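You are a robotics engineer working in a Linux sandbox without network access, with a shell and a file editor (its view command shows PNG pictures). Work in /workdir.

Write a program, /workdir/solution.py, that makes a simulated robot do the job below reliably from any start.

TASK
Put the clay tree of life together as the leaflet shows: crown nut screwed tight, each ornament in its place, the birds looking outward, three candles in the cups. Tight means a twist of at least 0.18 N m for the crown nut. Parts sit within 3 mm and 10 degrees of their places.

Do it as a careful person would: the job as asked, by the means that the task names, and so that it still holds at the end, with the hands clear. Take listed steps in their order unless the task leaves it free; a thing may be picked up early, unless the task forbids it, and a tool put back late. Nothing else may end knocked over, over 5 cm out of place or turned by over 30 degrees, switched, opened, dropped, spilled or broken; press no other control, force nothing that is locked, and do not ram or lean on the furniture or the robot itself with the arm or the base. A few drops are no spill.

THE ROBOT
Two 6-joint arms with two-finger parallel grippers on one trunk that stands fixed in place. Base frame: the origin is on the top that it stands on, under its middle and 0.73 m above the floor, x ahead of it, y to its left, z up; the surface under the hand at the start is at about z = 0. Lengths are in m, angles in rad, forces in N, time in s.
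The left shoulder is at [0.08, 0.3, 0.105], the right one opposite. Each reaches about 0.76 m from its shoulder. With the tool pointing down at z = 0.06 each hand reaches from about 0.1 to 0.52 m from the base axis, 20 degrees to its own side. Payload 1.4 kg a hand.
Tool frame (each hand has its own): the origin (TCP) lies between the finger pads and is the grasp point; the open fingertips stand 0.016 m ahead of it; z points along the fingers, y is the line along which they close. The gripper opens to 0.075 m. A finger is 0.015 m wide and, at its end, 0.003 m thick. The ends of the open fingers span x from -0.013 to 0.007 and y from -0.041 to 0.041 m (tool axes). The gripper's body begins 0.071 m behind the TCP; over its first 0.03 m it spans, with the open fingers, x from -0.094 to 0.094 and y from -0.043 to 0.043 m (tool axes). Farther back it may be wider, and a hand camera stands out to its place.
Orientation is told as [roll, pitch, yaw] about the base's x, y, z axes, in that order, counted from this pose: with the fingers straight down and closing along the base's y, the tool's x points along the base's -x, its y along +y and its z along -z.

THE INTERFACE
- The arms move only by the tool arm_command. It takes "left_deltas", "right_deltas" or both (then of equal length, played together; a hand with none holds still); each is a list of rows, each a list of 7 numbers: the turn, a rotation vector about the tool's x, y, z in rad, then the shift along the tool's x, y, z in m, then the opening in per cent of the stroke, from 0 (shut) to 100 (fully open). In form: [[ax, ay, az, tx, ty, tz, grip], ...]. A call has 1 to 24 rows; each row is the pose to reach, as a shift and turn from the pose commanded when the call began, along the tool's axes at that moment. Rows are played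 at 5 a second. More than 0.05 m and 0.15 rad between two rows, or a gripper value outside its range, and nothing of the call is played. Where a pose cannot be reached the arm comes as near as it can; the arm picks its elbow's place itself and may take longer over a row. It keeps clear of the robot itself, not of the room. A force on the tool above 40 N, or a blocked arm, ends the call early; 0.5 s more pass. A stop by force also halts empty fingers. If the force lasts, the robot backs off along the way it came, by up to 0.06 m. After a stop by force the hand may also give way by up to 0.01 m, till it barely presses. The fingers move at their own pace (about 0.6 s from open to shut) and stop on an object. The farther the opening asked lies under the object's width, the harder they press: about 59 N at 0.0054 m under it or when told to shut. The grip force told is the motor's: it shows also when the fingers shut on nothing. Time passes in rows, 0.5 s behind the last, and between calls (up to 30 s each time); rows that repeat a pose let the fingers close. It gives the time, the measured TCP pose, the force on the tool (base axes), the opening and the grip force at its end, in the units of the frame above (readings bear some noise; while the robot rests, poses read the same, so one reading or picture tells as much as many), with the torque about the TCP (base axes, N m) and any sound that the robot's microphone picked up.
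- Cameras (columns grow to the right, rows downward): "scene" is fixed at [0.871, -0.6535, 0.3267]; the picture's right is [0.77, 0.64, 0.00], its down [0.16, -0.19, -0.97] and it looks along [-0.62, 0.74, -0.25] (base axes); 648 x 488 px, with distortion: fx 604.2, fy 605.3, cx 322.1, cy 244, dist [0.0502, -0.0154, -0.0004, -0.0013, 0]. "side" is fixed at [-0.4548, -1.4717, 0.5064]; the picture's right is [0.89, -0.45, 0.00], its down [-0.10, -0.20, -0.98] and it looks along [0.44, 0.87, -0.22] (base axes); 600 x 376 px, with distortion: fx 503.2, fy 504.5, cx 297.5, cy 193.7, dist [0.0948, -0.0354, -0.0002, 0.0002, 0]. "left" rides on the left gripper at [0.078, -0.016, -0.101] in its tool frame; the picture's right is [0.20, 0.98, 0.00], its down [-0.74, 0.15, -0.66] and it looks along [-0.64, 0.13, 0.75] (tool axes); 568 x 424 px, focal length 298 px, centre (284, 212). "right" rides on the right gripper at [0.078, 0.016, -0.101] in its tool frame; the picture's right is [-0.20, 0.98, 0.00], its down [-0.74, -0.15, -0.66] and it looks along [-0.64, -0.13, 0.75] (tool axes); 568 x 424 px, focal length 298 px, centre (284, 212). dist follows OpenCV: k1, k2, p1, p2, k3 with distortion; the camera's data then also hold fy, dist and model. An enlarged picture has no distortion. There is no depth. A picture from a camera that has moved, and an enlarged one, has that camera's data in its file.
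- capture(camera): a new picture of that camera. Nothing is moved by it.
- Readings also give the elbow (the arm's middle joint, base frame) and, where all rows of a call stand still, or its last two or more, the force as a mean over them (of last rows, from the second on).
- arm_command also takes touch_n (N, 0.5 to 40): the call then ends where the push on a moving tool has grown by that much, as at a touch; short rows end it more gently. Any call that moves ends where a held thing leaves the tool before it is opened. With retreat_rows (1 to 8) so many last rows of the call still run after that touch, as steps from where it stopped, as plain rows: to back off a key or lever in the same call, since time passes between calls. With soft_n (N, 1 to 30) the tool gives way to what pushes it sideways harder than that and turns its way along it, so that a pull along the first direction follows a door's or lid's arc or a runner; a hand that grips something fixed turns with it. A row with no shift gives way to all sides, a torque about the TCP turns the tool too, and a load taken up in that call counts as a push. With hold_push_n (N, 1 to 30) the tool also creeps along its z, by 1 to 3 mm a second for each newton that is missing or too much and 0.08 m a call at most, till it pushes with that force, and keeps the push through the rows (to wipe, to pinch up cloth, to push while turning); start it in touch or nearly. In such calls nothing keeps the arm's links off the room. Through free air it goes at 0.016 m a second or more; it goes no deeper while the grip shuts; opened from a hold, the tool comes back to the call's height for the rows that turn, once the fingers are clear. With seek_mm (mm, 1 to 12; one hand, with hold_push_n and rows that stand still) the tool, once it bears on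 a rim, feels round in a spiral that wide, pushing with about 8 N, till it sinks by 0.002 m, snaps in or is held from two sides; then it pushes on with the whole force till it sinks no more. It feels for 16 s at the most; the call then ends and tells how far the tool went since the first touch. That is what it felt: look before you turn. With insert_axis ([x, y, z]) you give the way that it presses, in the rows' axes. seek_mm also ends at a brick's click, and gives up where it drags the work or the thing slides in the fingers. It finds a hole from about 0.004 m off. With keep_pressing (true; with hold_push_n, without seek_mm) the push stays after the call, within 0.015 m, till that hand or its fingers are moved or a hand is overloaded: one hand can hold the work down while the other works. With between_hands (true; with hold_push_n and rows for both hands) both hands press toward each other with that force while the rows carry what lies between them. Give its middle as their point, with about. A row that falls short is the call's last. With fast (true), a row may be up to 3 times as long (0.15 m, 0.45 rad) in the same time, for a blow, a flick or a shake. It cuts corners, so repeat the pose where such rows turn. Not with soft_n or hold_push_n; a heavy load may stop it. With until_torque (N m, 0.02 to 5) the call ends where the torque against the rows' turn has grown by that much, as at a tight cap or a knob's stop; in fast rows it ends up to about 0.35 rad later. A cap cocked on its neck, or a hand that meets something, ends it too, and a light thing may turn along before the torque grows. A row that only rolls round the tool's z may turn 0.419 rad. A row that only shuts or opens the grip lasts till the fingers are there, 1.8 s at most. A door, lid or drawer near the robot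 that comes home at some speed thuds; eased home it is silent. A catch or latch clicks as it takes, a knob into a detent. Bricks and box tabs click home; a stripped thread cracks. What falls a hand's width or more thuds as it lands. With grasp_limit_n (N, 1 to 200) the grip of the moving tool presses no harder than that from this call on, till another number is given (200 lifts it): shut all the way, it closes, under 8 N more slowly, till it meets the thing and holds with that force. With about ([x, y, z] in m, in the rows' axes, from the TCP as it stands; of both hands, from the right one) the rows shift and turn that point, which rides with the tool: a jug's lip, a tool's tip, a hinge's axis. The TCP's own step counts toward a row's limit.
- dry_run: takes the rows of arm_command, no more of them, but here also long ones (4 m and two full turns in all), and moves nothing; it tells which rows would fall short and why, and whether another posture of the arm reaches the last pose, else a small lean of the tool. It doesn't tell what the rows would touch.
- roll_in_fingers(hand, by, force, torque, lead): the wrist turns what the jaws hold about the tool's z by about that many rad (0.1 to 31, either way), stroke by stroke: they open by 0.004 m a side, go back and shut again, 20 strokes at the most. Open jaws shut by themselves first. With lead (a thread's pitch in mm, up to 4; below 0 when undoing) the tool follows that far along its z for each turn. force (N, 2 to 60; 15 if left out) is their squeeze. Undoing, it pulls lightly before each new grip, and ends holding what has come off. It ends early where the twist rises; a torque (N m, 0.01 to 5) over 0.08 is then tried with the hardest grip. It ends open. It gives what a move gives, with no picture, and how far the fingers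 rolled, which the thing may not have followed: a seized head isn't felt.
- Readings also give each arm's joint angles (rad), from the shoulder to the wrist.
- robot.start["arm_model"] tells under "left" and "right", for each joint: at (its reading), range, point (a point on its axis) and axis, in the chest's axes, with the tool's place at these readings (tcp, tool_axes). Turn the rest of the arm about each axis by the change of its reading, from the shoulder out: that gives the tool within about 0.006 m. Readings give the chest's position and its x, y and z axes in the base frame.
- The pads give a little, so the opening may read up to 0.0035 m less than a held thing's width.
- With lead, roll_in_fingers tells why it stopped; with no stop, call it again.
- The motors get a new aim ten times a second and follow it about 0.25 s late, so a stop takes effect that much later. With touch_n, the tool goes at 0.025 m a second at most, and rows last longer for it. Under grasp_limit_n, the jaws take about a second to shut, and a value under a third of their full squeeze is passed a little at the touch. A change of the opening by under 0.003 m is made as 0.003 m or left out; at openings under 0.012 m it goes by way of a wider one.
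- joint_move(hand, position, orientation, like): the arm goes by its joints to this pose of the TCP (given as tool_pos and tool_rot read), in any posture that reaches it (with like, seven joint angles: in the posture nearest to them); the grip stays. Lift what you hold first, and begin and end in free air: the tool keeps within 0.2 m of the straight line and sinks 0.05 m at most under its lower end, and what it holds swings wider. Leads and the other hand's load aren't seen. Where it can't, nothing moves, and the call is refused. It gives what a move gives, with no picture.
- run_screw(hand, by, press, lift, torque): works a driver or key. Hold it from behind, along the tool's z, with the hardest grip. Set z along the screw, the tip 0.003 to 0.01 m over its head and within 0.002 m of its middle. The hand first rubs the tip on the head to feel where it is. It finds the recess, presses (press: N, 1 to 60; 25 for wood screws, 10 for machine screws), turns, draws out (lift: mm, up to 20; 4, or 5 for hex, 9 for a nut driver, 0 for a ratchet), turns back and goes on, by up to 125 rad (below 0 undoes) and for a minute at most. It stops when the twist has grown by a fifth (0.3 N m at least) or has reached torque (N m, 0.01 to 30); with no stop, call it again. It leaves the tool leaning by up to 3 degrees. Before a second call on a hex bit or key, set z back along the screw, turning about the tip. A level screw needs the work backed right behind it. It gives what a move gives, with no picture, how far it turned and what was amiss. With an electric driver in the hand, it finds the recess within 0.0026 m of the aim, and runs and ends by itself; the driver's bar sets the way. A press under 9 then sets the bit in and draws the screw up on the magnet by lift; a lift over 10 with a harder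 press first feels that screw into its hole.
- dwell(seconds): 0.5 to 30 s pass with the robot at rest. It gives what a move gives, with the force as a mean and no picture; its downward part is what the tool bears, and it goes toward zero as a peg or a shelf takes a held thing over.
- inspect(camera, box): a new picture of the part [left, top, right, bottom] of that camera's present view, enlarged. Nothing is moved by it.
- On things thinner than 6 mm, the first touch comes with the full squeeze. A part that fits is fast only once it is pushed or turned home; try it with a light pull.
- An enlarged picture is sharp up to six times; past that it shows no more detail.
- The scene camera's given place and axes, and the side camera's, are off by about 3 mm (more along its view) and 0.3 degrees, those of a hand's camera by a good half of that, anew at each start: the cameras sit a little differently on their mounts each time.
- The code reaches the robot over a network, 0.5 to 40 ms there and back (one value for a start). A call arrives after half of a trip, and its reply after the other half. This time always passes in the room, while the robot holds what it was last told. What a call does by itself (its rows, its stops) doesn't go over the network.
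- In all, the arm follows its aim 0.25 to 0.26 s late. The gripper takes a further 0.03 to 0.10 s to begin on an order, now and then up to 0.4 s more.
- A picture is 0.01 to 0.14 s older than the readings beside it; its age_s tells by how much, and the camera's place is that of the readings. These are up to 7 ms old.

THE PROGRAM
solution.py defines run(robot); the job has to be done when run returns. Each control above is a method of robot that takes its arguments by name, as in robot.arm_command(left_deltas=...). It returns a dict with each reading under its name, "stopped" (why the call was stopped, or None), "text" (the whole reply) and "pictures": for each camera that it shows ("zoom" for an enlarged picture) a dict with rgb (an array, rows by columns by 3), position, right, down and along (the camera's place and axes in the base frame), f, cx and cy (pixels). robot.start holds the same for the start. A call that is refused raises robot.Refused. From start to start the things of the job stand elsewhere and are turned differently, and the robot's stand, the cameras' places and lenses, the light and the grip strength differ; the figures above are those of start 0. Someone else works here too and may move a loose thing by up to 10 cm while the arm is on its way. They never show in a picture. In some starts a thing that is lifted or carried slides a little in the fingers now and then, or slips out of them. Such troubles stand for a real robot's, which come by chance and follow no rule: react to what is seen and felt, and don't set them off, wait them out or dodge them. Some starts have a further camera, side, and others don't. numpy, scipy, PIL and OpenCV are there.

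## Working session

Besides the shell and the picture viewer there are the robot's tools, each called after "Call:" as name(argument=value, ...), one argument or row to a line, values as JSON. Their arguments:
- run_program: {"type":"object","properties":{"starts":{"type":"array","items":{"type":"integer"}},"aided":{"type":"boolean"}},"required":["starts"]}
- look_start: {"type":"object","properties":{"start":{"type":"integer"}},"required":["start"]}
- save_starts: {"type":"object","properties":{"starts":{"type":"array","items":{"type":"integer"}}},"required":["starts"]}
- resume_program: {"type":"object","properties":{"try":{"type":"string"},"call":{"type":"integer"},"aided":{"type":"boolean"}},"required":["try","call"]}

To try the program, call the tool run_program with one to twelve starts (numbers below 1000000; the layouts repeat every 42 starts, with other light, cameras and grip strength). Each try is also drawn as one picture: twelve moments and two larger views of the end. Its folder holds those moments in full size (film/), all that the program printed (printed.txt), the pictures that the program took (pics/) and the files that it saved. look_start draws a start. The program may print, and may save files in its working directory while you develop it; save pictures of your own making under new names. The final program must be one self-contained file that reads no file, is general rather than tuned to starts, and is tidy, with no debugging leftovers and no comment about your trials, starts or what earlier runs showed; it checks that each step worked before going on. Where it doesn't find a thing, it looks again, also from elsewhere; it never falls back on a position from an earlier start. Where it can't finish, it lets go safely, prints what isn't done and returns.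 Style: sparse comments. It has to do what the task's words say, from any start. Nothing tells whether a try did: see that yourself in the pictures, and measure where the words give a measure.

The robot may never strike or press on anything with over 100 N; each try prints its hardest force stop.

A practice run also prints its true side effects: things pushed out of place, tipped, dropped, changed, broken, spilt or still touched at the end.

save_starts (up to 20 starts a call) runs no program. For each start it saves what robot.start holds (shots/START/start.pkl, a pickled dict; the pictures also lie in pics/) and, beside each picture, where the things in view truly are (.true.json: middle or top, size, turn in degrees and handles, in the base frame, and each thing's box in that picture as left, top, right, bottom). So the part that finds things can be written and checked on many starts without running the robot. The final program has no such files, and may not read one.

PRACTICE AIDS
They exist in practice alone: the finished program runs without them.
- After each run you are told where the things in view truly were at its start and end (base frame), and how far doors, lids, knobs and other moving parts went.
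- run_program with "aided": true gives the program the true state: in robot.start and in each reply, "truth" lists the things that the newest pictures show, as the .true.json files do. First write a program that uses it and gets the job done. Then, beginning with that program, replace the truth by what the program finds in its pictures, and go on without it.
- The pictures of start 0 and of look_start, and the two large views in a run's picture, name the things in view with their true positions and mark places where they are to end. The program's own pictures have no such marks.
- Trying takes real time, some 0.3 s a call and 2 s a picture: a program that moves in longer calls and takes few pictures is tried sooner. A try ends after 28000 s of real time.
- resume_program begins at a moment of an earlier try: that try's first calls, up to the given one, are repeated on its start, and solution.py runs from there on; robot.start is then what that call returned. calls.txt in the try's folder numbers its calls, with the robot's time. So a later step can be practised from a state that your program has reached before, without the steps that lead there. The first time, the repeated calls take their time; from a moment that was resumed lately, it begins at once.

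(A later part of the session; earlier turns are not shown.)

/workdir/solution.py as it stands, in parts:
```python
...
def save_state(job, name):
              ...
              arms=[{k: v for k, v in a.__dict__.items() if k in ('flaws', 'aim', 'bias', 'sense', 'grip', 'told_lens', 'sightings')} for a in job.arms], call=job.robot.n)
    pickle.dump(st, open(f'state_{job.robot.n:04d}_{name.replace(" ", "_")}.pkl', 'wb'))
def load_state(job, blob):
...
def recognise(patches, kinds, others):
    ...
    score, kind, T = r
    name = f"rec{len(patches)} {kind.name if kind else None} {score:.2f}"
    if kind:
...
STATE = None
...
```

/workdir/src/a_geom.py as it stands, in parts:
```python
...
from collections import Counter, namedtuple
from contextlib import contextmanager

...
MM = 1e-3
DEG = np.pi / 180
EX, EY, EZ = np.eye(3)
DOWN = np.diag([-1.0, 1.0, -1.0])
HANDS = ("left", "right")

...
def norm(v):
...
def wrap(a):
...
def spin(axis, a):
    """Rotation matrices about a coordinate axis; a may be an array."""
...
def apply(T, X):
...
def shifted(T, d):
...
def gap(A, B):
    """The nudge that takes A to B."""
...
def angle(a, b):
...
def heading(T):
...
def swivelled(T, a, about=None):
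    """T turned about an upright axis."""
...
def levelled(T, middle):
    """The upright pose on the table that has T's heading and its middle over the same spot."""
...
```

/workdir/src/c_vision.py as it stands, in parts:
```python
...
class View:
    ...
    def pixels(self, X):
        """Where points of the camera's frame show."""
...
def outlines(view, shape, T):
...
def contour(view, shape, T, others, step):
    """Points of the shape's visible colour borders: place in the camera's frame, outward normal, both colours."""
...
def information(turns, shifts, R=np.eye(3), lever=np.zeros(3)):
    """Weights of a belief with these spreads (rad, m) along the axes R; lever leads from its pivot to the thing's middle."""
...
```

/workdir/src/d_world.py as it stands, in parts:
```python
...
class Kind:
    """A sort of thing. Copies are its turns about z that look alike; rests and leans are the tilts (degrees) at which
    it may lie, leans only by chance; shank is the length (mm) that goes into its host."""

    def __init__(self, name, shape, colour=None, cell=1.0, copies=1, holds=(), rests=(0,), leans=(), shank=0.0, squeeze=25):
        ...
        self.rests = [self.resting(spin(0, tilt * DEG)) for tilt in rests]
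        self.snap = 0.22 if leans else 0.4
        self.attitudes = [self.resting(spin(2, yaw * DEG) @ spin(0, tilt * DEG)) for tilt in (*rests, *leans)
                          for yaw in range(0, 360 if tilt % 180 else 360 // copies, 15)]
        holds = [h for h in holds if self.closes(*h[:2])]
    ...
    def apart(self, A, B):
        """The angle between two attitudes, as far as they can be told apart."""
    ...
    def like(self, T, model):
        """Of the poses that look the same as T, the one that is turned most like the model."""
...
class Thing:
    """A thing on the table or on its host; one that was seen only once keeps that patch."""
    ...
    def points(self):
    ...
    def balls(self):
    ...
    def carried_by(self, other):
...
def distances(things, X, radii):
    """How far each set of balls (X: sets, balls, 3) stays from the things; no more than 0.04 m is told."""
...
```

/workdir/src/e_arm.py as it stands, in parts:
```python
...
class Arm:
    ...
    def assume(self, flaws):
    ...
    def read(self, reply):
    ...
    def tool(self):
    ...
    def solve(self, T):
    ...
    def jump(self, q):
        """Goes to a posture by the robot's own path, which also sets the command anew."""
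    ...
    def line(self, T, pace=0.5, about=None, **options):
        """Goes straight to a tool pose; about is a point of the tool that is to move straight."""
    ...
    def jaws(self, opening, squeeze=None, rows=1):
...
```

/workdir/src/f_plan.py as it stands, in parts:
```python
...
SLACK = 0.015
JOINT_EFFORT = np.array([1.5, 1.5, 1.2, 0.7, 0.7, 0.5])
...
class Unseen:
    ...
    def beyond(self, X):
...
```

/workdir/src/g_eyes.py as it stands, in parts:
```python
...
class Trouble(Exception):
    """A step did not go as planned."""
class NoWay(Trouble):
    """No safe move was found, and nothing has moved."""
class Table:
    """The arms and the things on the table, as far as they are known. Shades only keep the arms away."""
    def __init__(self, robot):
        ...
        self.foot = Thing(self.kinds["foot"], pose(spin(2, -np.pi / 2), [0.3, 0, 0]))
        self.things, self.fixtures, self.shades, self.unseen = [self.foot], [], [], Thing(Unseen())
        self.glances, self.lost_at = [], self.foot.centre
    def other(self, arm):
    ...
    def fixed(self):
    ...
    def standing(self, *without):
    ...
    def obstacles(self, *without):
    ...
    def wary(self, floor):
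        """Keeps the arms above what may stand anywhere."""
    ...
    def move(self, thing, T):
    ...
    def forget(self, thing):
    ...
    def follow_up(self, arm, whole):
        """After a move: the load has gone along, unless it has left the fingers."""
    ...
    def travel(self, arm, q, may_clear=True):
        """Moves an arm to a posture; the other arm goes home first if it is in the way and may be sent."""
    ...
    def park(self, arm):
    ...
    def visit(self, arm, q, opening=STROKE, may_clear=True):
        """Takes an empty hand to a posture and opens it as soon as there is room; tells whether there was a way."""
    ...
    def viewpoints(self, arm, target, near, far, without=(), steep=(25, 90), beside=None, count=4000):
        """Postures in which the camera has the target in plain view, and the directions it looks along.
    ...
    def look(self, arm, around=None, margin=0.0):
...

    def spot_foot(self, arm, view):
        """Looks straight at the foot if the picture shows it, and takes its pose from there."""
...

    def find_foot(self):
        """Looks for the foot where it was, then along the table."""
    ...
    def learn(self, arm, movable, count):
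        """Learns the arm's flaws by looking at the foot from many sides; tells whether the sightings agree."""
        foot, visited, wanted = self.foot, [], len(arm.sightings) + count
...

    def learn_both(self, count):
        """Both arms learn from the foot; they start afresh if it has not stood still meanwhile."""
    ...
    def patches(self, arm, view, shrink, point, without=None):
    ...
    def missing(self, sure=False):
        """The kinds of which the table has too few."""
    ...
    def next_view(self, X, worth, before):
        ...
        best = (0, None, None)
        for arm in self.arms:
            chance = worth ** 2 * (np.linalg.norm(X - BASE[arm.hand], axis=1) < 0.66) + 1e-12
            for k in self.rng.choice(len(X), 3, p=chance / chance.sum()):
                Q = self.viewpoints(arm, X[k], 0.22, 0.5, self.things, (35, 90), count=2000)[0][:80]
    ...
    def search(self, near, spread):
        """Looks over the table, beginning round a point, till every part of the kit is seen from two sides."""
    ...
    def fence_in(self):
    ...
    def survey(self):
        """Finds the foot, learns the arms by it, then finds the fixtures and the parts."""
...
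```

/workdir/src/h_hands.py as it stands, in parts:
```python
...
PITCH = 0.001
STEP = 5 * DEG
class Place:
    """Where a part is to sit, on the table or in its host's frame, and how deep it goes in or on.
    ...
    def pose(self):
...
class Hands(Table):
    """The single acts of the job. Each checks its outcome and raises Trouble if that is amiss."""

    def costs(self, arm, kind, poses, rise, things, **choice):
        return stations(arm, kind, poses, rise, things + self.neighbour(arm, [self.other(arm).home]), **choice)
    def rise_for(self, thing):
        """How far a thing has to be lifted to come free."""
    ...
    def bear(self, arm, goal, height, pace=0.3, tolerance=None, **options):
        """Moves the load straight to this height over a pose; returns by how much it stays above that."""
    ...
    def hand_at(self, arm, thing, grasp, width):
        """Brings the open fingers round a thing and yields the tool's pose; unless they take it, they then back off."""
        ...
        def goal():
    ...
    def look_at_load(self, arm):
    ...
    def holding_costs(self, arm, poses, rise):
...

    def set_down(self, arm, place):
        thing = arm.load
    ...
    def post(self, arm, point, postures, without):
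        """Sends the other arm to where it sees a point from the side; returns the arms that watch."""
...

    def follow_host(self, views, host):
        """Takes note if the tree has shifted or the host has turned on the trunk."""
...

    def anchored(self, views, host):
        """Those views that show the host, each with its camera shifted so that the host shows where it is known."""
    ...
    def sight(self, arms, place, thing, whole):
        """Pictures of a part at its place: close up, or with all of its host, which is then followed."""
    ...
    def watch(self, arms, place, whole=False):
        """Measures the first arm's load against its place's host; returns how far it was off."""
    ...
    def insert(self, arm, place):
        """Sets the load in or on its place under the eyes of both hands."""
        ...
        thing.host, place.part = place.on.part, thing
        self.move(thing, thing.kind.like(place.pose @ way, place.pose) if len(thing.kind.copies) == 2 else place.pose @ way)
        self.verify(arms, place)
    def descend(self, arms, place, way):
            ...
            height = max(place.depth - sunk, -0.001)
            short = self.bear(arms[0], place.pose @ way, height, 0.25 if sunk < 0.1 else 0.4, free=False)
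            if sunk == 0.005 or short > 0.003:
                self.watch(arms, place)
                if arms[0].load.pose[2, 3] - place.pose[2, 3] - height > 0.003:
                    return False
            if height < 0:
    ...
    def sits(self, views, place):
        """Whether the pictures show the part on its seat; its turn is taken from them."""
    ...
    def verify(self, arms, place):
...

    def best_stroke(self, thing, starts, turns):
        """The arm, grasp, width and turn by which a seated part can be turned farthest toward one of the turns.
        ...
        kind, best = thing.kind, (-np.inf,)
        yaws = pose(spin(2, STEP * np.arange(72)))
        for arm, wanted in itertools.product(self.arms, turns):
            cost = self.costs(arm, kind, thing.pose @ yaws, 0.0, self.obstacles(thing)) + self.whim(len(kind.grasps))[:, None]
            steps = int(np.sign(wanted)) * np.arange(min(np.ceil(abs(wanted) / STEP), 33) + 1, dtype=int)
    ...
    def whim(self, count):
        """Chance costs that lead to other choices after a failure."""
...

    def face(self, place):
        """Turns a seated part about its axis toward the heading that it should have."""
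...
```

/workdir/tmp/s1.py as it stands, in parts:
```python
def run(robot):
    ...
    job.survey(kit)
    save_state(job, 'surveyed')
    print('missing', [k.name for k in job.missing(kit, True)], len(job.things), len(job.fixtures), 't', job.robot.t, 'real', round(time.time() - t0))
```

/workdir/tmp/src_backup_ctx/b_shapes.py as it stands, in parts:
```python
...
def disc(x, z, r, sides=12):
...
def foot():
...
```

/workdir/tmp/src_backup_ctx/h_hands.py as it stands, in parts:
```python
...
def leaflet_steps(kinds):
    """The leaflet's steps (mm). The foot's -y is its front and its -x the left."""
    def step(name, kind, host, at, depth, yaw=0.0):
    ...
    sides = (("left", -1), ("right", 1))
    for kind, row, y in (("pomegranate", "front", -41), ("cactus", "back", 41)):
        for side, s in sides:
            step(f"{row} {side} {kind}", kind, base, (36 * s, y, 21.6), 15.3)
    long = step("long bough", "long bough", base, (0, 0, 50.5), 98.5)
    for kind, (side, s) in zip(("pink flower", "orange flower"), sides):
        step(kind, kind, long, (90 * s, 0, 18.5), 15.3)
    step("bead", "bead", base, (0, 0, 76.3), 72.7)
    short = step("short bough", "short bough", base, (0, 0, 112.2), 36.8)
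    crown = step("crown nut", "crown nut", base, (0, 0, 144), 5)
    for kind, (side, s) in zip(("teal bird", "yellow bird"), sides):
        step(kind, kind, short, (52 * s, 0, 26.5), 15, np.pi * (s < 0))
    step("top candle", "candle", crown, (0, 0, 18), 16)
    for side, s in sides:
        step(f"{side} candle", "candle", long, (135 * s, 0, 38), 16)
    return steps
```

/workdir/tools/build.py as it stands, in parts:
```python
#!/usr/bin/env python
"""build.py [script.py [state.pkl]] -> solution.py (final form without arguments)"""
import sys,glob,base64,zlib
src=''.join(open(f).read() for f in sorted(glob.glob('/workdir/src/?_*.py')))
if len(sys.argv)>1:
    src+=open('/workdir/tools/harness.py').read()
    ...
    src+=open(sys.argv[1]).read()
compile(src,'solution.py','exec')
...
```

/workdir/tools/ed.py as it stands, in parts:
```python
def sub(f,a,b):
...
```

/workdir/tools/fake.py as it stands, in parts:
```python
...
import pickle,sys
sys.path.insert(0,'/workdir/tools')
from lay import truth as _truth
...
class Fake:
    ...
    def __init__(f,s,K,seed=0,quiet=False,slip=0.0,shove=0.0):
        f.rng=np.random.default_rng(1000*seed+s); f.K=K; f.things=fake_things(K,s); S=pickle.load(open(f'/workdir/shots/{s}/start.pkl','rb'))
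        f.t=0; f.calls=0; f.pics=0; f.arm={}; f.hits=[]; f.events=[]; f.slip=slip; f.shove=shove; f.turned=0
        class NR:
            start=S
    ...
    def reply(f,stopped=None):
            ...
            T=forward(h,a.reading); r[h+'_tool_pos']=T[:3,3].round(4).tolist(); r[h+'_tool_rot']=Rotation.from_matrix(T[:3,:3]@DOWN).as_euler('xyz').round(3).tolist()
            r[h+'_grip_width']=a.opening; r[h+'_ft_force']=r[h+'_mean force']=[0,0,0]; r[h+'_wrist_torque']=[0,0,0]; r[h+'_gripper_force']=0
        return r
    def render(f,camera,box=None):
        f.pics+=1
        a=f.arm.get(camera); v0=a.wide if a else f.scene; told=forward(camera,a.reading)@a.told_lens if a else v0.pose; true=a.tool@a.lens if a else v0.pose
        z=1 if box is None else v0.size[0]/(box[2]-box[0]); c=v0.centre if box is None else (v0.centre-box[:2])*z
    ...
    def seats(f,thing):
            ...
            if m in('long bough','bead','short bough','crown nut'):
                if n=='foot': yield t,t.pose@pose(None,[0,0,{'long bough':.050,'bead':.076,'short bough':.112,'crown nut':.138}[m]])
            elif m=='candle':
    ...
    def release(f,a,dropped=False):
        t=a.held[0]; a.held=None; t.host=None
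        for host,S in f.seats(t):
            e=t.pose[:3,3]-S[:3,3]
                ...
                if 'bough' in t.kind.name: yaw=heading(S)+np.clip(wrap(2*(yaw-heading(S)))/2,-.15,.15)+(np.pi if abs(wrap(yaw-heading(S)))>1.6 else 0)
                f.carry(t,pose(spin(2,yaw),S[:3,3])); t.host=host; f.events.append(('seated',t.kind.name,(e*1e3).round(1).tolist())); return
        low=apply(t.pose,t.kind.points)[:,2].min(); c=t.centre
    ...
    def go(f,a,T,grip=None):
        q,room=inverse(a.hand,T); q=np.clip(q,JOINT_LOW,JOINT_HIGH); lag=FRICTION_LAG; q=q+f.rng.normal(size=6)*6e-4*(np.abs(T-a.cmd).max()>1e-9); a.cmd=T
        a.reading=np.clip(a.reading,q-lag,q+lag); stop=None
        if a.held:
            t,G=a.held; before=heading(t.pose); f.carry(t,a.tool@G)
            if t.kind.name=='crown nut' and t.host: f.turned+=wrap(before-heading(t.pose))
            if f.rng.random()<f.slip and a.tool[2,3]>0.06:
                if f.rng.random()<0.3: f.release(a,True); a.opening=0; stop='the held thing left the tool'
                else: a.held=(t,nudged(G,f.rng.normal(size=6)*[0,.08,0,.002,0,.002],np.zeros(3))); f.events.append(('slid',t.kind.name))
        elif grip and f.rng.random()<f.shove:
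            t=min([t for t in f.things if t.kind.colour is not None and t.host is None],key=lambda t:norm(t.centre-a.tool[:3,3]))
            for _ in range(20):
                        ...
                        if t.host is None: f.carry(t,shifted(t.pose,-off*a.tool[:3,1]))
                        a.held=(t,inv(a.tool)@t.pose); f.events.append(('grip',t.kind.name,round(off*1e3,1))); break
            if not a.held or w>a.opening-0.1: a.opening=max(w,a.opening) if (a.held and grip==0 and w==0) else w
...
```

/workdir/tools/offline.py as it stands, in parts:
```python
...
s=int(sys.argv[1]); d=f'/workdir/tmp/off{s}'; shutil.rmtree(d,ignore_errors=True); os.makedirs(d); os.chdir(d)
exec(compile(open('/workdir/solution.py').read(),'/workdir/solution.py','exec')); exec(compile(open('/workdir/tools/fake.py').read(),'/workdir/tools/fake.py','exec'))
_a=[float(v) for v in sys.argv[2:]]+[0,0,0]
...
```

```bash
cd /workdir && python - <<'EOF'
import sys; sys.path.insert(0,'/workdir/tools')
from ed import sub
sub('a','from contextlib import contextmanager','from contextlib import contextmanager, suppress')
sub('a','''EX, EY, EZ = np.eye(3)
''','''EX, EY, EZ = np.eye(3)
CORNERS = np.array(list(itertools.product((-1, 1), repeat=3)))
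''')
s=open('src/h_hands.py').read()
a=s.index('    def face(')
s=s[:a]+'''    def swivel(self, arm, start, axis, a, pace=1.0, **options):
        """Turns the hand to an angle from its start, about the upright axis through a point."""
        self.follow_up(arm, arm.line(swivelled(start, a, axis), pace, apply(inv(start), axis), **options))

    def face(self, place):
        """Turns a seated part about its axis toward the heading that it should have."""
        thing, wanted = place.part, -place.askew
        other_way = [wanted - 2 * np.pi * np.sign(wanted)] * bool(abs(wanted) > 1)
        arm, grasp, width, by = self.best_stroke(thing, [0], [wanted] + other_way)
        with self.hand_at(arm, thing, grasp, width) as start:
            by -= wrap(wanted + place.askew)
            self.pinch(arm, width, 15)
            self.swivel(arm, start, thing.pose[:3, 3], by, 0.7, free=False, rest=2)
            self.move(thing, swivelled(thing.pose, gap(start, arm.tool)[2]))
        self.verify([arm], place)

    def thread_left(self, arms, place, under):
        """Measures how far the nut stands above the part under it."""
        nut, home = place.part, under.pose[2, 3] + under.kind.shape[0].points[:, 2].max()
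        views = self.anchored(self.sight(arms, under, nut, False), under.part)
        fit = self.fit(views, nut, information(0.03, [0.001, 0.001, 0.003]), NARROW)
        if fit.score < 0.35:
            raise Trouble("the nut is not seen on its thread")
        left = np.clip(fit.pose[2, 3] - home, 0, 0.007)
        place.seat = shifted(place.seat, (home + left - place.pose[2, 3]) * EZ)
        self.move(nut, place.pose)
        return left

    def tighten(self, place, under, marker):
        """Runs the nut down with a grip so light that it slips once the nut is home, then firms it up."""
        nut = place.part
        arm, grasp, width, by = self.best_stroke(nut, range(72), [-33 * STEP])
        with self.hand_at(arm, nut, grasp, width) as start:
            axis, drop = nut.pose[:3, 3], -by / (2 * np.pi) * PITCH
            sweep = arm.solve(np.array([swivelled(start, a, axis) for a in np.linspace(0, by, 9)]))[0]
            arms = self.post(arm, nut.centre - 0.012 * EZ, sweep, nut)
            top = left = self.thread_left(arms, place, under)
            for batch in range(7):
                for k in range(1, int(np.ceil(min(left + 0.6 * PITCH, 2.2 * PITCH) / drop)) + 1):
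                    level = shifted(start, (max(left - k * drop, 0) - top) * EZ)
                    self.pinch(arm, width, 12)
                    self.swivel(arm, shifted(level, -0.0007 * EZ), axis, by, free=False)
                    arm.jaws(width + SLACK)
                    self.swivel(arm, level, axis, 0)
                before, left = left, self.thread_left(arms, place, under)
                if before < 1.6 * PITCH and left < 0.8 * PITCH:
                    return self.firm_up(arms, level, axis, width, by, marker)
                if batch and left > 5.3 * PITCH:
                    nut.host = place.part = None
                    break
        raise Trouble("the nut does not run down")

    def firm_up(self, arms, start, axis, width, by, marker):
        """Turns the nut by small steps till the tree, as seen by a part of it, turns along on the table. That takes
        some 0.3 N m, and spares the thread."""
        def seen():
            return self.fit([self.look(arms[-1], marker.points, 0.03)], marker, information([0.01, 0.01, 0.1], 0.003), WIDE)

        arm, first, twist = arms[0], seen(), 0.0
        for _ in range(3):
            self.pinch(arm, width, 40)
            for a in np.arange(-6 * DEG, by, -6 * DEG):
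                self.swivel(arm, shifted(start, -0.001 * EZ), axis, a, 0.5, free=False)
                now, twist = seen(), max(twist, arm.reply[arm.hand + "_wrist_torque"][2])
                clear = min(first.score, now.score) > 0.35
                turned = -gap(first.pose, now.pose)[2] * clear
                if twist > (0.5 if clear else 0.33) or turned > (2.5 if twist > 0.25 else 9) * DEG:
                    if clear:
                        self.move(self.foot, levelled(now.pose @ inv(first.pose) @ self.foot.pose, marker.kind.centre))
                    return
            arm.jaws(width + SLACK)
            self.swivel(arm, start, axis, 0)
        raise Trouble("the nut does not get tight")
'''
s=s.replace('''    """The single acts of the job. Each checks its outcome and raises Trouble if that is amiss."""
''','''    """The single acts of the job. Each checks its outcome and raises Trouble if that is amiss."""
    failures = 0
''')
s=s.replace('''thing.kind.like(place.pose @ way, place.pose) if len(thing.kind.copies) == 2 else place.pose @ way)''','''place.pose if len(thing.kind.copies) > 1 else place.pose @ way)''')
s=s.replace('''            short = self.bear(arms[0], place.pose @ way, height, 0.25 if sunk < 0.1 else 0.4, free=False)
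            if sunk == 0.005 or short > 0.003:
                self.watch(arms, place)
                if arms[0].load.pose[2, 3] - place.pose[2, 3] - height > 0.003:
''','''            allowed = 0.003 if height >= 0 else 0.006
            short = self.bear(arms[0], place.pose @ way, height, 0.25 if sunk < 0.1 else 0.4, free=False)
            if sunk == 0.005 or short > allowed:
                self.watch(arms, place)
                if arms[0].load.pose[2, 3] - place.pose[2, 3] - height > allowed:
''')
s=s.replace('''        yaws = pose(spin(2, STEP * np.arange(72)))
''','''        yaws, things = pose(spin(2, STEP * np.arange(72))), self.obstacles(thing) + [t for t in self.things if t.host is thing]
''').replace("0.0, self.obstacles(thing)) + self.whim","0.0, things) + self.whim")
open('src/h_hands.py','w').write(s)
sub('d','''        self.snap = 0.22 if leans else 0.4
''','''        self.snap = 0.22 if leans else 0.4
        self.laid = np.array([{0: 6.0 * (shank == 15), 180: np.inf}.get(tilt, 0.5) for tilt in rests])
''')
sub('d','''it may lie, leans only by chance; shank is the length (mm) that goes into its host."""''','''it may lie, leans only by chance; shank is the length (mm) that goes into its host. Laid tells how unwelcome
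    each rest is for setting it down."""''')
EOF
cat > src/i_job.py <<'EOF'


# ---------------------------------------------------------------- the job

Leg = namedtuple("Leg", "cost arm thing grasp width end")


def leaflet_steps(kinds):
    """The leaflet's steps (mm). The foot's -y is its front and its -x the left."""
    def step(name, kind, host, at, depth, yaw=0.0):
        steps.append(Place(name, kinds[kind], pose(spin(2, yaw), np.array(at) * MM), host, depth * MM))
        return steps[-1]

    steps = []
    base = step("foot", "foot", None, (0, 0, 0), 0)
    sides = (("left", -1), ("right", 1))
    for kind, row, y in (("pomegranate", "front", -41), ("cactus", "back", 41)):
        for side, s in sides:
            step(f"{row} {side} {kind}", kind, base, (36 * s, y, 21.6), 15.3)
    long = step("long bough", "long bough", base, (0, 0, 50.5), 98.5)
    for kind, (side, s) in zip(("pink flower", "orange flower"), sides):
        step(kind, kind, long, (90 * s, 0, 18.5), 15.3)
    long.above = step("bead", "bead", base, (0, 0, 76.3), 72.7)
    short = step("short bough", "short bough", base, (0, 0, 112.2), 36.8)
    short.above = step("crown nut", "crown nut", base, (0, 0, 144), 5)
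    for kind, (side, s) in zip(("teal bird", "yellow bird"), sides):
        step(kind, kind, short, (52 * s, 0, 26.5), 15, np.pi * (s < 0))
    step("top candle", "candle", short.above, (0, 0, 18), 16)
    for side, s in sides:
        step(f"{side} candle", "candle", long, (135 * s, 0, 38), 16)
    return steps


class Job(Hands):
    """Chooses the acts, and takes stock after a trouble."""

    def __init__(self, robot):
        super().__init__(robot)
        self.steps = leaflet_steps(self.kinds)
        self.named = {place.name: place for place in self.steps}
        self.kit = [place.kind for place in self.steps]
        self.surveyed = self.stand_chosen = self.tight = self.reviewed = False
        self.turns = Counter()

    def loose(self):
        return [t for t in self.things if t.host is None and t is not self.foot]

    def ghosts(self, before=None):
        """The parts that are still to come, up to a place."""
        return [Thing(p.kind, p.pose) for p in itertools.takewhile(lambda p: p is not before, self.steps) if not p.part]

    def free_spots(self, thing, count):
        """Random poses on the table, away from everything and from the tree to come, and how unwelcome each is."""
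        kind, rng = thing.kind, self.rng
        rests = rng.choice(np.flatnonzero(np.isfinite(kind.laid)), 20 * count)
        at = rng.uniform([0.13, -0.5, 0], [0.48, 0.5, 0], (len(rests), 3))
        spots = pose(spin(2, rng.uniform(0, 2 * np.pi, len(rests))), at) @ np.array(kind.rests)[rests]
        ghosts = [g for g in self.ghosts() if thing is not self.foot]
        X = apply(spots, kind.balls[::3])
        free = (distances(self.standing(thing) + ghosts, X, 0.0) > 0.032) & (self.unseen.kind.beyond(X).max(1) < -0.02)
        return spots[free][:count], kind.laid[rests][free][:count]

    def route(self, thing, place, direct, batches):
        """The first leg of the cheapest way to a place: straight there, or to a spot from where it goes on better."""
        kind, things = thing.kind, self.obstacles(thing)
        ways, extra = place.ways()
        later = things + self.ghosts(place)
        taking = np.array([self.costs(arm, kind, thing.pose @ kind.copies, self.rise_for(thing), things) for arm in self.arms])
        take = taking.min(2) + kind.awkward + self.whim(taking.shape[:2])
        put = np.array([(self.costs(arm, kind, ways, place.rise, later) + extra).min(1) for arm in self.arms])
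        totals, ends = [take + put + (0 if direct else np.inf)], [place]
        for _ in range(batches * bool(np.isfinite(take.min()))):
            spots, laid = self.free_spots(thing, 40)
            poses = (spots[:, None] @ kind.copies).reshape(-1, 4, 4)
            there = np.array([self.costs(arm, kind, poses, 0.025, later, wanted=np.isfinite(np.minimum(a, b)))
                              for arm, a, b in zip(self.arms, take, put)]).reshape(*take.shape, len(spots), len(kind.copies)).min(3)
            onward = (there + (put + kind.awkward)[..., None]).min((0, 1))
            onward = np.minimum(onward, 9 + 2 * there.min(1).clip(0, 2).sum(0))
            totals += list(np.moveaxis(take[..., None] + there + onward + laid + 1.0, 2, 0))
            ends += [Place("free spot", kind, spot) for spot in spots]
            if np.min(totals) < 6.5:
                break
        k, a, g = np.unravel_index(np.argmin(totals), np.shape(totals))
        return Leg(totals[k][a, g], self.arms[a], thing, kind.copies[np.argmin(taking[a, g])] @ kind.grasps[g], kind.widths[g], ends[k])

    def carry(self, leg):
        self.take(leg.arm, leg.thing, leg.grasp, leg.width)
        if leg.end.on is None:
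            return self.set_down(leg.arm, leg.end)
        for tries_left in (2, 1, 0):
            try:
                return self.insert(leg.arm, leg.end)
            except Trouble as trouble:
                if not (leg.arm.load and tries_left) or isinstance(trouble, NoWay):
                    raise
            self.withdraw(leg.arm)
            self.find_foot()
            self.look_at_load(leg.arm)

    def shut_in(self, thing, ghost):
        """Whether a part to come would touch a loose thing or keep the hands from it."""
        def access(things):
            return min(self.costs(arm, thing.kind, thing.pose @ thing.kind.copies, 0.025, things).min() for arm in self.arms)

        if norm(thing.centre - ghost.centre) > thing.kind.radius + ghost.kind.radius + 0.1:
            return False
        if distances([ghost], thing.balls[None], 0.0)[0] < 0.006 + 0.12 * ghost.kind.radius:
            return True
        rest = self.fixed() + [t for t in self.things if t.host or t is self.foot is not ghost.kind]
        cost = access(rest + [ghost])
        return cost > 2.5 and cost > access(rest) + 1

    def move_aside(self, things):
        """Moves the first of the things that can be moved; tells whether there was one."""
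        for thing in things:
            leg = self.route(thing, next(p for p in self.steps[::-1] if p.kind is thing.kind), False, 3)
            if np.isfinite(leg.cost):
                self.carry(leg)
                return True
        return False

    def fill(self, place):
        """Makes one move toward filling a place."""
        if not any(t.kind is place.kind for t in self.things if t.host is None):
            self.seek(0.45)
        parts, ghost = [t for t in self.things if t.kind is place.kind and t.host is None], Thing(place.kind, place.pose)
        others = [t for t in self.loose() if t not in parts]
        if not parts:
            raise Trouble(f"no {place.kind.name} is to be found")
        if self.move_aside(t for t in others if self.shut_in(t, ghost)):
            return
        if any(distances([ghost], t.balls[None], 0.0)[0] < 0.002 for t in others):
            raise NoWay("a thing that cannot be moved is in the way")
        for batches, enough in ((0, 4.5), (4, np.inf)):
            leg = min((self.route(t, place, True, batches) for t in parts), key=lambda leg: leg.cost)
            if leg.cost < enough:
                return self.carry(leg)
        near = {t: min(distances([u], t.balls[None], 0.06)[0] for u in parts + [ghost]) for t in self.loose()}
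        if not self.move_aside(t for t in sorted(near, key=lambda t: near[t] + self.whim(1)[0] / 20) if near[t] < 0.04 and t in others):
            raise NoWay(f"the {place.kind.name} cannot be reached")

    def choose_stand(self):
        """Where the foot is to stand: facing the robot, handy for both arms, with little to be cleared away."""
        grid = np.mgrid[0.18:0.42:0.012, -0.18:0.181:0.012, -120:-59:15].reshape(3, -1).T
        facing = pose(spin(2, -np.pi / 2))
        stands = np.concatenate([[self.foot.kind.like(self.foot.pose, facing)], pose(spin(2, grid[:, 2] * DEG), grid * [1, 1, 0])])
        x, y, moved = stands[:, 0, 3], stands[:, 1, 3], np.arange(len(stands)) > 0
        cost = ((x - 0.29) / 0.11) ** 4 + (y / 0.13) ** 2 + ((heading(stands) + np.pi / 2) / 0.7) ** 2 + moved + self.whim(len(x))
        base, boughs = apply(stands, np.zeros((1, 3)) + 0.01 * EZ), apply(stands, np.outer(np.linspace(-0.14, 0.14, 9), EX) + 0.075 * EZ)
        rim = base + np.c_[disc(0, 0, 0.074, 24), np.zeros(24)]
        cost += 50 * moved * (distances(self.fixed(), rim, 0.0) < 0.012) + 50 * (distances(self.fixed(), boughs, 0.025) < 0.015)
        cost += 40 * (0.04 - distances([t for t in self.fixed() if "rack" not in t.kind.name], boughs, 0.11)).clip(0.0)
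        for thing in self.loose():
            upright = thing.kind.laid[0] > 0 and thing.pose[2, 2] > 0.9
            local = apply(inv(stands), thing.balls[::4])
            under = ((np.abs(local[..., 0]) < 0.18) & (np.abs(local[..., 1]) < 0.045)).any(1)
            late = self.kit.index(thing.kind) > self.steps.index(self.named["long bough"])
            cost += (0.8 + 1.2 * upright) * (moved & (np.linalg.norm(local[..., :2], axis=-1).min(1) < 0.095) | under & late)
        self.steps[0].seat, self.stand_chosen = stands[np.argmin(cost)], True

    def stand_foot(self, place):
        if not self.stand_chosen:
            self.choose_stand()
        off = gap(self.foot.kind.like(self.foot.pose, place.pose), place.pose)
        if norm(off[3:]) > 0.015 or abs(off[2]) > 0.15:
            return self.fill(place)
        self.move(self.foot, levelled(self.foot.kind.like(self.foot.pose, place.pose), self.foot.kind.centre / 4))
        if norm(self.foot.pose[:3, 3] - self.arms[0].sightings[-1][3][:3, 3]) > 0.04:
            self.learn_both(3)
        place.part = self.foot

    def screw(self, place):
        self.tighten(place, self.named["short bough"], self.named["long bough"].part)
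        self.tight = True

    def straighten(self, place):
        self.turns[place] += 1
        self.face(place)

    def check(self, place):
        """Looks at a placed part from up to three sides. One that is not on its seat counts as loose or lost."""
        thing, tried = place.part, []
        for arm in sorted(self.arms * 2, key=lambda arm: self.rng.random())[:3]:
            self.park(self.other(arm))
            Q, rays = self.viewpoints(arm, thing.centre, 0.18, 0.45, [thing], (10, 55))
            cost = 0.3 * np.linalg.norm((Q - arm.q) * JOINT_EFFORT, axis=1) + sum(3 * rays @ ray for ray, _ in tried)
            if len(Q) and self.visit(arm, Q[np.argmin(cost)]):
                good, fit = self.sits(self.sight([arm], place, thing, True), place)
                if good:
                    return
                tried.append((rays[np.argmin(cost)], fit))
        if tried:
            best = max((fit for _, fit in tried), key=lambda fit: fit.score)
            thing.host = None
            self.move(thing, best.pose)
            if best.score < 0.55:
                self.forget(thing)
            for p in self.steps:
                if p.part and p.part.carried_by(thing):
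                    p.part = None

    def review(self, _):
        """Looks the finished tree over with both hands, and more closely at what stays in doubt."""
        doubtful, middle = self.steps[1:], self.foot.centre + 0.03 * EZ
        for arm in self.arms:
            self.park(self.other(arm))
            Q, rays = self.viewpoints(arm, middle, 0.3, 0.45, self.things, (25, 55))
            cost = 0.3 * np.linalg.norm((Q - arm.q) * JOINT_EFFORT, axis=1) + 2 * np.abs(rays @ self.foot.pose[:3, 0])
            if len(Q) and self.visit(arm, Q[np.argmin(cost)]):
                view = self.look(arm, np.vstack([p.part.points for p in self.steps]), 0.01)
                doubtful = [p for p in doubtful if not self.sits([view], p)[0]]
        for place in doubtful:
            if place.part:
                self.check(place)
        self.reviewed = self.next_task()[0] == self.review

    # ------------------------------------------------------------ after a trouble

    def withdraw(self, arm):
        """Takes an arm home, with its load if it has one, and sets its command anew."""
        if arm.load and distances(self.standing(arm.load), arm.load.balls[None], 0.0)[0] < 0.004:
            self.bear(arm, arm.load.pose, self.rise_for(arm.load))
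        self.travel(arm, arm.home)
        arm.jump(arm.home)
        self.follow_up(arm, True)

    def lay_aside(self, arm):
        spots, laid = self.free_spots(arm.load, 300)
        poses = (spots[:, None] @ arm.load.kind.copies).reshape(-1, 4, 4)
        cost = self.holding_costs(arm, poses, 0.025).reshape(len(spots), -1).min(1) + laid
        self.set_down(arm, Place("free spot", arm.load.kind, spots[np.argmin(cost)]))

    def seek(self, spread):
        self.shades = self.ghosts() if self.steps[0].part else []
        try:
            with self.wary(0.085):
                self.search(self.lost_at, spread)
        finally:
            self.shades = []
        self.fence_in()

    def recover(self, place):
        """Frees the hands, then finds again the foot, the part last worked on and whatever is lost."""
        with self.wary(0.085):
            for arm in sorted(self.arms, key=lambda arm: arm.load is not None):
                self.withdraw(arm)
        self.find_foot()
        for arm in self.arms:
            if arm.load:
                self.lay_aside(arm)
        if place.on and place.part:
            self.check(place)
        if self.surveyed and self.missing():
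            self.seek(0.12)
        self.stand_chosen = False

    # ------------------------------------------------------------ the course of the work

    def begin(self, _):
        self.survey()
        self.surveyed = True

    def next_task(self):
        if not self.surveyed:
            return self.begin, self.steps[0]
        for place in self.steps:
            if not place.part:
                return (self.fill if place.on else self.stand_foot), place
            if place is self.named["crown nut"] and not self.tight:
                return self.screw, place
            free_to_turn = self.turns[place] < 8 if place.above is None else self.turns[place] < 2 and not place.above.part
            if place.on and free_to_turn and abs(place.askew) > 4.5 * DEG:
                return self.straighten, place
        return self.review, self.steps[0]

    def work(self):
        """Works through the steps, trying other ways after a trouble, till all is done or it has been tried enough."""
        for arm in self.arms:
            arm.jump(arm.home)
        acts, troubles, shaken = Counter(), Counter(), None
        while not self.reviewed and sum(troubles.values()) < 50:
            task, place = (self.recover, shaken) if shaken else self.next_task()
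            acts[place] += 1
            if acts[place] > 40 or troubles[place] > 12:
                break
            self.failures = troubles[place]
            try:
                task(place)
                shaken = None
            except (Trouble, self.robot.Refused) as trouble:
                print(f"{place.name}: {trouble}")
                troubles[place] += 1
                shaken = place

    def finish(self):
        """Lets go of what is still held, takes the hands away and tells what is not done."""
        for arm in self.arms:
            with suppress(Trouble, self.robot.Refused):
                if arm.load:
                    self.lay_aside(arm)
            with suppress(Trouble, self.robot.Refused):
                self.park(arm)
        left = [p.name for p in self.steps if not p.part or p.on and abs(p.askew) > 10 * DEG]
        left += ["tightening the crown nut"] * (not self.tight)
        print("Not done: " + ", ".join(left) if left else "The tree of life is put together.")


def run(robot):
    job = Job(robot)
    try:
        job.work()
    finally:
        job.finish()
EOF
python - <<'EOF'
import sys; sys.path.insert(0,'/workdir/tools')
from ed import sub
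sub('i','''[t for t in self.things if t.host or t is self.foot is not ghost.kind]''','''[t for t in self.things if t.host or t is self.foot and t.kind is not ghost.kind]''')
EOF
cat > tools/harness.py <<'EOF'


# ---- development harness
import pickle, time, base64, zlib, os, sys, traceback
np.set_printoptions(precision=1, suppress=True, linewidth=190)
SHOTS = []; T00 = time.time(); JOB = None; DRAW = True
LOG = open('log.txt', 'w')
def log(*a): print(*a, file=LOG, flush=True)
def draw(view, items, name):
    SHOTS.append(name)
    if not DRAW: return
    im = view.rgb[:, :, ::-1].astype(np.uint8).copy()
    for k, (s, T) in enumerate(items):
        h = view.hands + [o for j, (s2, P) in enumerate(list(items)) if j != k for o in outlines(view, s2, P)]
        X, n, a, b = contour(view, s, T, h, 5)
        for p in view.pixels(X): cv2.circle(im, (int(p[0] * 16 - 8), int(p[1] * 16 - 8)), 14, (255, 255, 255), -1, cv2.LINE_AA, 4)
    cv2.imwrite(f"d{len(SHOTS):04d}_{name.replace(' ', '_')}.jpg", im, [cv2.IMWRITE_JPEG_QUALITY, 80])
class Counted:
    def __init__(s, robot): s._r = robot; s.n = 0; s.t = 0; s.pics = 0
    def __getattr__(s, k):
        f = getattr(s._r, k)
        if k in ('start', 'Refused'): return f
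        def g(**kw):
            r = f(**kw); s.n += 1; s.t = r.get('time_s', s.t); s.last = r; s.pics += k in ('capture', 'inspect')
            if r.get('stopped'): log('   !! STOP', s.n, r['stopped'])
            for l in r.get('text', '').split('\n'):
                if 'sound' in l or 'heard' in l: log('   !! SOUND', s.n, l)
            return r
        return g
def save_state(job, name):
    ix = lambda t: job.things.index(t) if t in job.things else None
    st = dict(things=[(t.kind.name, t.pose, ix(t.host)) for t in job.things], fixtures=[(t.kind.name, t.pose) for t in job.fixtures], fence=job.unseen.kind.fence,
              parts=[(ix(p.part), p.seat) for p in job.steps], flags={k: getattr(job, k) for k in ('surveyed', 'stand_chosen', 'tight', 'lost_at')},
              arms=[{k: v for k, v in a.__dict__.items() if k in ('flaws', 'aim', 'bias', 'sense', 'grip', 'told_lens', 'sightings', 'held', 'screen', 'window')} for a in job.arms],
              loads=[ix(a.load) for a in job.arms], call=job.robot.n, rng=job.rng.bit_generator.state)
    pickle.dump(st, open(f'state_{job.robot.n:04d}_{name.replace(" ", "_")}.pkl', 'wb'))
def load_state(job, st):
    job.things = [Thing(job.kinds[n], T) for n, T, h in st['things']]; job.fixtures = [Thing(job.kinds[n], T) for n, T in st['fixtures']]
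    job.unseen.kind.fence = st['fence']; at = lambda k: None if k is None else job.things[k]
    for t, s in zip(job.things, st['things']): t.host = at(s[2])
    for p, (k, seat) in zip(job.steps, st['parts']):
        p.part = at(k)
        if p.name in ('foot', 'crown nut'): p.seat = seat
    job.foot = job.things[0]; job.__dict__.update(st['flags']); job.rng.bit_generator.state = st['rng']
    for a, d, k in zip(job.arms, st['arms'], st['loads']): a.__dict__.update(d); a.assume(a.flaws); a.load = at(k)
    job.robot.n = st['call'] + 2
_recognise = recognise
def recognise(patches, kinds, others):
    r = _recognise(patches, kinds, others); score, kind, T = r
    name = f"rec{len(patches)} {kind.name if kind else None} {score:.2f}"
    if kind:
        draw(patches[-1].view, [(kind.shape, T)], name)
        log('     ', len(SHOTS), name, apply(T, kind.centre) * 1e3, 'tilt', round(angle(T[:3, 2], EZ) / DEG), 'low', round(apply(T, kind.points)[:, 2].min() * 1e3, 1))
    return r
_find_board = find_board
def find_board(views, masks, corners, places):
    score, T = _find_board(views, masks, corners, places); log('   board', corners[2] * 1e3, round(score, 2), T[:3, 3] * 1e3, round(heading(T) / DEG, 1))
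    return score, T
_find_disc = find_disc
def find_disc(view):
    r = _find_disc(view); log('      disc', round(r[0], 2), r[1] * 1e3); return r
_calibrate = calibrate
def calibrate(arm, foot, movable):
    r = _calibrate(arm, foot, movable); log('      calib', arm.hand, len(arm.sightings), 'worst', round(r[1], 1), r[0][:3, 3] * 1e3); return r
_fit = Table.fit
def fit(self, views, thing, belief, reaches):
    f = _fit(self, views, thing, belief, reaches); who = sys._getframe(1).f_code.co_name; c = thing.kind.centre
    if who != 'spot_foot' or f.score > 0.5:
        n0 = len(SHOTS) + 1
        if who != 'anchored' or f.score < 0.4:
            for v in (views[-1:] if who == 'locate' else views if who != 'follow_host' or f.score < 0.4 else []): draw(v, [(thing.kind.shape, f.pose)], f'{who} {thing.kind.name} {f.score:.2f}')
        P = thing.kind.like(f.pose, thing.pose)
        log('      ', who, thing.kind.name, len(views), round(f.score, 2), 'deg', gap(thing.pose, P)[:3] / DEG, 'mm', (apply(P, c) - thing.centre) * 1e3, f'd{n0}' if len(SHOTS) >= n0 else '', f'c{self.robot.n}')
    return f
Table.fit = fit
def traced(cls, name, before=None, after=None):
    f = getattr(cls, name)
    def g(*a, **k):
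        if before: before(*a, **k)
        r = f(*a, **k)
        if after: after(r, *a, **k)
        return r
    setattr(cls, name, g)
def stamp(job): return f'[call {job.robot.n} t {job.robot.t:.0f} real {time.time() - T00:.0f}]'
def tiltof(G): return round(angle(G[:3, 2], -EZ) / DEG)
for _n in ('begin', 'fill', 'stand_foot', 'screw', 'straighten', 'review', 'recover'):
    traced(Job, _n, lambda job, place, _n=_n: (log(_n.upper(), place.name, stamp(job)), save_state(job, _n + '_' + place.name)))
traced(Job, 'carry', lambda job, leg: log('  carry', leg.thing.kind.name, leg.thing.centre * 1e3, 'tilt', round(angle(leg.thing.pose[:3, 2], EZ) / DEG), leg.arm.hand, 'cost', round(leg.cost, 2), 'w', leg.width * 1e3, 'in part', tiltof(leg.grasp), 'on table', tiltof(leg.thing.pose @ leg.grasp), '->', leg.end.name, leg.end.pose[:3, 3] * 1e3, stamp(job)))
traced(Job, 'choose_stand', None, lambda r, job: log('  stand', job.foot.pose[:3, 3] * 1e3, round(heading(job.foot.pose) / DEG), '->', job.steps[0].seat[:3, 3] * 1e3, round(heading(job.steps[0].seat) / DEG)))
traced(Job, 'bear', None, lambda r, job, arm, goal, h, *a, **k: log('    bear', round(h * 1e3, 1), 'off', (arm.load.pose[:3, 3] - goal[:3, 3] - h * EZ) * 1e3, 'tilt', round(angle(arm.load.pose[:3, 2], goal[:3, 2]) / DEG, 1), 'F', arm.reply[arm.hand + '_ft_force'], 'w', round(arm.opening * 1e3, 1)))
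traced(Job, 'post', None, lambda r, job, arm, point, *a: log('    post', len(r), ((r[-1].tool @ r[-1].lens)[:3, 3] - point) * 1e3, 'own', ((arm.tool @ arm.lens)[:3, 3] - point) * 1e3, stamp(job)))
traced(Job, 'best_stroke', None, lambda r, job, thing, *a: log('    stroke', r[0].hand, 'w', r[2] * 1e3, 'tilt', tiltof(r[1]), 'by', round(r[3] / DEG)))
traced(Job, 'swivel', None, lambda r, job, arm, start, axis, a, *_, **k: log('    swivel', round(a / DEG), 'F', arm.reply[arm.hand + '_ft_force'], 'T', arm.reply[arm.hand + '_wrist_torque'], 'z', round(arm.tool[2, 3] * 1e3, 1)) if a else None)
traced(Job, 'thread_left', None, lambda r, job, *a: log('    thread left', round(r * 1e3, 2), stamp(job)))
for _n in ('search', 'find_foot', 'learn_both', 'lay_aside', 'check', 'set_down', 'insert', 'descend'): traced(Job, _n, lambda job, *a, _n=_n: log('   ', _n, stamp(job)))
traced(Job, 'search', None, lambda r, job, *a: log('   searched: missing', [k.name for k in job.missing()], 'unsure', [t.kind.name for t in job.things if t.glimpse], stamp(job)))
_pinch = Hands.pinch
def pinch(arm, width, squeeze):
    try: _pinch(arm, width, squeeze)
    finally: log('    pinch', round(width * 1e3, 1), '->', round(arm.opening * 1e3, 1), arm.reply[arm.hand + '_gripper_force'])
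Hands.pinch = staticmethod(pinch)
def _tinit(self, *a): Exception.__init__(self, *a); log('  !! TROUBLE', type(self).__name__, *a, [f.name for f in traceback.extract_stack()[-7:-1] if f.name != 'g'], stamp(JOB))
Trouble.__init__ = _tinit
def setup(robot):
    global JOB
    JOB = job = Job(Counted(robot))
    if STATE: load_state(job, pickle.loads(zlib.decompress(base64.b64decode(STATE))))
    return job
def run(robot):
    job = setup(robot)
    try: job.work()
    finally:
        job.finish(); save_state(job, 'end'); print(stamp(job), 'pics', job.robot.pics)
EOF
: > tmp/empty.py
python - <<'EOF'
import sys; sys.path.insert(0,'/workdir/tools')
from ed import sub
sub('i','''        for arm in self.arms:
            arm.jump(arm.home)
        acts, troubles''','''        acts, troubles''')
sub('i','''    def begin(self, _):
        self.survey()''','''    def begin(self, _):
        for arm in self.arms:
            arm.jump(arm.home)
        self.survey()''')
sub('tools/fake.py',"""'long bough':.050,'bead':.076,'short bough':.112,'crown nut':.138}""","""'long bough':.0505,'bead':.0763,'short bough':.1122,'crown nut':max(.1382,.144-f.turned/2/np.pi*.001)}""")
sub('tools/fake.py',"""        t=a.held[0]; a.held=None; t.host=None
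""","""        t=a.held[0]; a.held=None; was=t.host; t.host=None
""")
sub('tools/fake.py',"""t.host=host; f.events.append(('seated',t.kind.name,(e*1e3).round(1).tolist())); return""","""t.host=host; was or f.events.append(('seated',t.kind.name,(e*1e3).round(1).tolist())); return""")
sub('tools/fake.py',"""            if t.kind.name=='crown nut' and t.host: f.turned+=wrap(before-heading(t.pose))
            if f.rng.random()<f.slip and a.tool[2,3]>0.06:""","""            if t.kind.name=='crown nut' and t.host:
                f.turned+=wrap(before-heading(t.pose)); over=f.turned-5.8*2*np.pi
                if over>0:
                    f.turned-=over
                    if f.squeeze>25: P=t.pose; f.carry(t.host,swivelled(t.host.pose,-over)); t.pose=P; f.tight=True; f.twist=0.38
            if f.rng.random()<f.slip and a.tool[2,3]>0.06 and not t.host:""")
sub('tools/fake.py',"f.turned=0\n","f.turned=0; f.squeeze=0; f.tight=False; f.twist=0\n")
sub('tools/fake.py',"r[h+'_wrist_torque']=[0,0,0]","r[h+'_wrist_torque']=[0,0,f.twist]")
sub('tools/fake.py',"""        stop=None
        for h,rows""","""        stop=None; f.squeeze=kw.get('grasp_limit_n',f.squeeze); f.twist=0
        for h,rows""")
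sub('tools/fake.py',"""; f.events.append(('grip',t.kind.name,round(off*1e3,1))); break""","""; t.host or f.events.append(('grip',t.kind.name,round(off*1e3,1))); break""")
open('/workdir/tools/offline.py','a').write('''
_F=[t for t in FAKE.things if t.kind.name=='foot'][0]; _P=_F.kind.like(_F.pose,pose(spin(2,-np.pi/2)))
_st=leaflet_steps(FAKE.K); _st[0].seat=_P; _bad=[]
for p in _st[1:]:
    if p.name=='crown nut': p.seat[2,3]=.1382
    c=[t for t in FAKE.things if t.kind is p.kind and t.host and norm(t.pose[:3,3]-p.pose[:3,3])<0.003 and t.kind.apart(t.pose,p.pose)<10*DEG]
    if c: p.part=Thing(p.kind,p.kind.like(c[0].pose,p.pose))
    else: _bad.append(p.name)
print('RESULT',s,'OK' if not _bad and FAKE.tight else 'FAIL',_bad,FAKE.tight)
''')
EOF
python tools/build.py tmp/empty.py && time timeout 560 python tools/offline.py 35; tail -30 tmp/off35/log.txt
```

```text
2385 lines
teal bird: the fingers did not close as they should
The tree of life is put together.
[call 623 t 848 real 68] pics 259
EVENTS [('grip', 'pomegranate', np.float64(0.1)), ('seated', 'pomegranate', [0.1, 0.0, -1.0]), ('grip', 'pomegranate', np.float64(0.3)), ('seated', 'pomegranate', [-0.0, 0.0, -1.0]), ('grip', 'cactus', np.float64(-0.3)), ('seated', 'cactus', [-0.5, 0.3, -1.2]), ('grip', 'cactus', np.float64(-0.1)), ('seated', 'cactus', [-0.9, 0.1, 0.6]), ('grip', 'long bough', np.float64(-0.4)), ('seated', 'long bough', [-0.1, 0.4, -1.0]), ('grip', 'pink flower', np.float64(0.4)), ('seated', 'pink flower', [-0.1, -0.1, -1.4]), ('grip', 'orange flower', np.float64(0.1)), ('seated', 'orange flower', [-0.2, -0.2, -1.5]), ('grip', 'bead', np.float64(0.6)), ('seated', 'bead', [-0.1, -1.5, -1.6]), ('grip', 'short bough', np.float64(-0.2)), ('table', 'short bough', np.float64(-0.0029)), ('grip', 'short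 bough', np.float64(0.3)), ('seated', 'short bough', [-0.3, -0.1, -0.9]), ('grip', 'crown nut', np.float64(0.2)), ('seated', 'crown nut', [-0.2, -0.0, -0.7]), ('grip', 'teal bird', np.float64(0.3)), ('seated', 'teal bird', [0.1, 0.1, -1.4]), ('grip', 'yellow bird', np.float64(0.3)), ('seated', 'yellow bird', [0.1, 0.2, -1.2]), ('grip', 'candle', np.float64(0.0)), ('seated', 'candle', [-0.5, -0.2, -0.9]), ('grip', 'candle', np.float64(-0.1)), ('seated', 'candle', [-0.5, -0.0, -1.2]), ('grip', 'candle', np.float64(0.3)), ('seated', 'candle', [-0.0, -0.0, -1.0])]
HITS 0 []
start 35 sim 848 calls 365 pics 262 real 67
RESULT 35 OK [] True
       anchored foot 1 0.85 deg [-0.   0.   0.1] mm [-0.2  0.2  0.1]  c619
       sits pomegranate 1 0.79 deg [-0.1  0.2  0. ] mm [-0.1  0.1 -0.3] d260 c619
       anchored foot 1 0.85 deg [-0.   0.   0.1] mm [-0.2  0.2  0.1]  c619
       sits cactus 1 0.63 deg [ 0.9  0.3 -0. ] mm [0.  0.  0.5] d261 c619
       anchored foot 1 0.85 deg [-0.   0.   0.1] mm [-0.2  0.2  0.1]  c619
       sits cactus 1 0.62 deg [0.2 0.  0. ] mm [ 0.  -0.1 -0.1] d262 c619
       anchored foot 1 0.85 deg [-0.   0.   0.1] mm [-0.2  0.2  0.1]  c619
       sits long bough 1 0.87 deg [-0.   0.2 -0. ] mm [ 0.1 -0.1 -0.3] d263 c619
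       anchored long bough 1 0.86 deg [-0.   0.1  0.1] mm [-0.1  0.1 -0.2]  c619
       sits pink flower 1 0.86 deg [0.6 0.2 0. ] mm [0.2 0.3 0.5] d264 c619
       anchored long bough 1 0.86 deg [-0.   0.1  0.1] mm [-0.1  0.1 -0.2]  c619
       sits orange flower 1 0.85 deg [ 0.3  0.3 -0. ] mm [-0.   0.   0.1] d265 c619
       anchored foot 1 0.85 deg [-0.   0.   0.1] mm [-0.2  0.2  0.1]  c619
       sits bead 1 0.75 deg [ 0.4 -0.2  0. ] mm [-0.1 -0.   0.1] d266 c619
       anchored foot 1 0.85 deg [-0.   0.   0.1] mm [-0.2  0.2  0.1]  c619
       sits short bough 1 0.83 deg [0.1 0.2 0.1] mm [-0.2 -0.   0.1] d267 c619
       anchored foot 1 0.85 deg [-0.   0.   0.1] mm [-0.2  0.2  0.1]  c619
       sits crown nut 1 0.82 deg [ 0.2 -0.3  0. ] mm [-0.  -0.  -0.1] d268 c619
       anchored short bough 1 0.82 deg [ 0.  0. -0.] mm [-0.3  0.2  0.2]  c619
       sits teal bird 1 0.83 deg [ 0.5 -0.2  0.5] mm [ 0.3  0.1 -0.2] d269 c619
       anchored short bough 1 0.82 deg [ 0.  0. -0.] mm [-0.3  0.2  0.2]  c619
       sits yellow bird 1 0.85 deg [ 0.2 -0.2  0.1] mm [-0.1  0.1  0.1] d270 c619
       anchored crown nut 1 0.83 deg [ 0. -0. -0.] mm [-0.1  0.2 -0.1]  c619
       sits candle 1 0.82 deg [-0.   0.1  0. ] mm [-0.1 -0.  -0.3] d271 c619
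       anchored long bough 1 0.86 deg [-0.   0.1  0.1] mm [-0.1  0.1 -0.2]  c619
       sits candle 1 0.82 deg [ 0.  -0.1 -0. ] mm [-0.   0.1  0.1] d272 c619
       anchored long bough 1 0.86 deg [-0.   0.1  0.1] mm [-0.1  0.1 -0.2]  c619
       sits candle 1 0.0 deg [0. 0. 0.] mm [0. 0. 0.] d273 c619
       anchored long bough 1 0.86 deg [0.  0.  0.1] mm [-0.5 -0.9 -0.3]  c622
       sits candle 1 0.77 deg [0.5 0.1 0. ] mm [-0.   0.  -0.4] d274 c622
real	1m8.773s
user	1m8.257s
sys	0m0.528s
```

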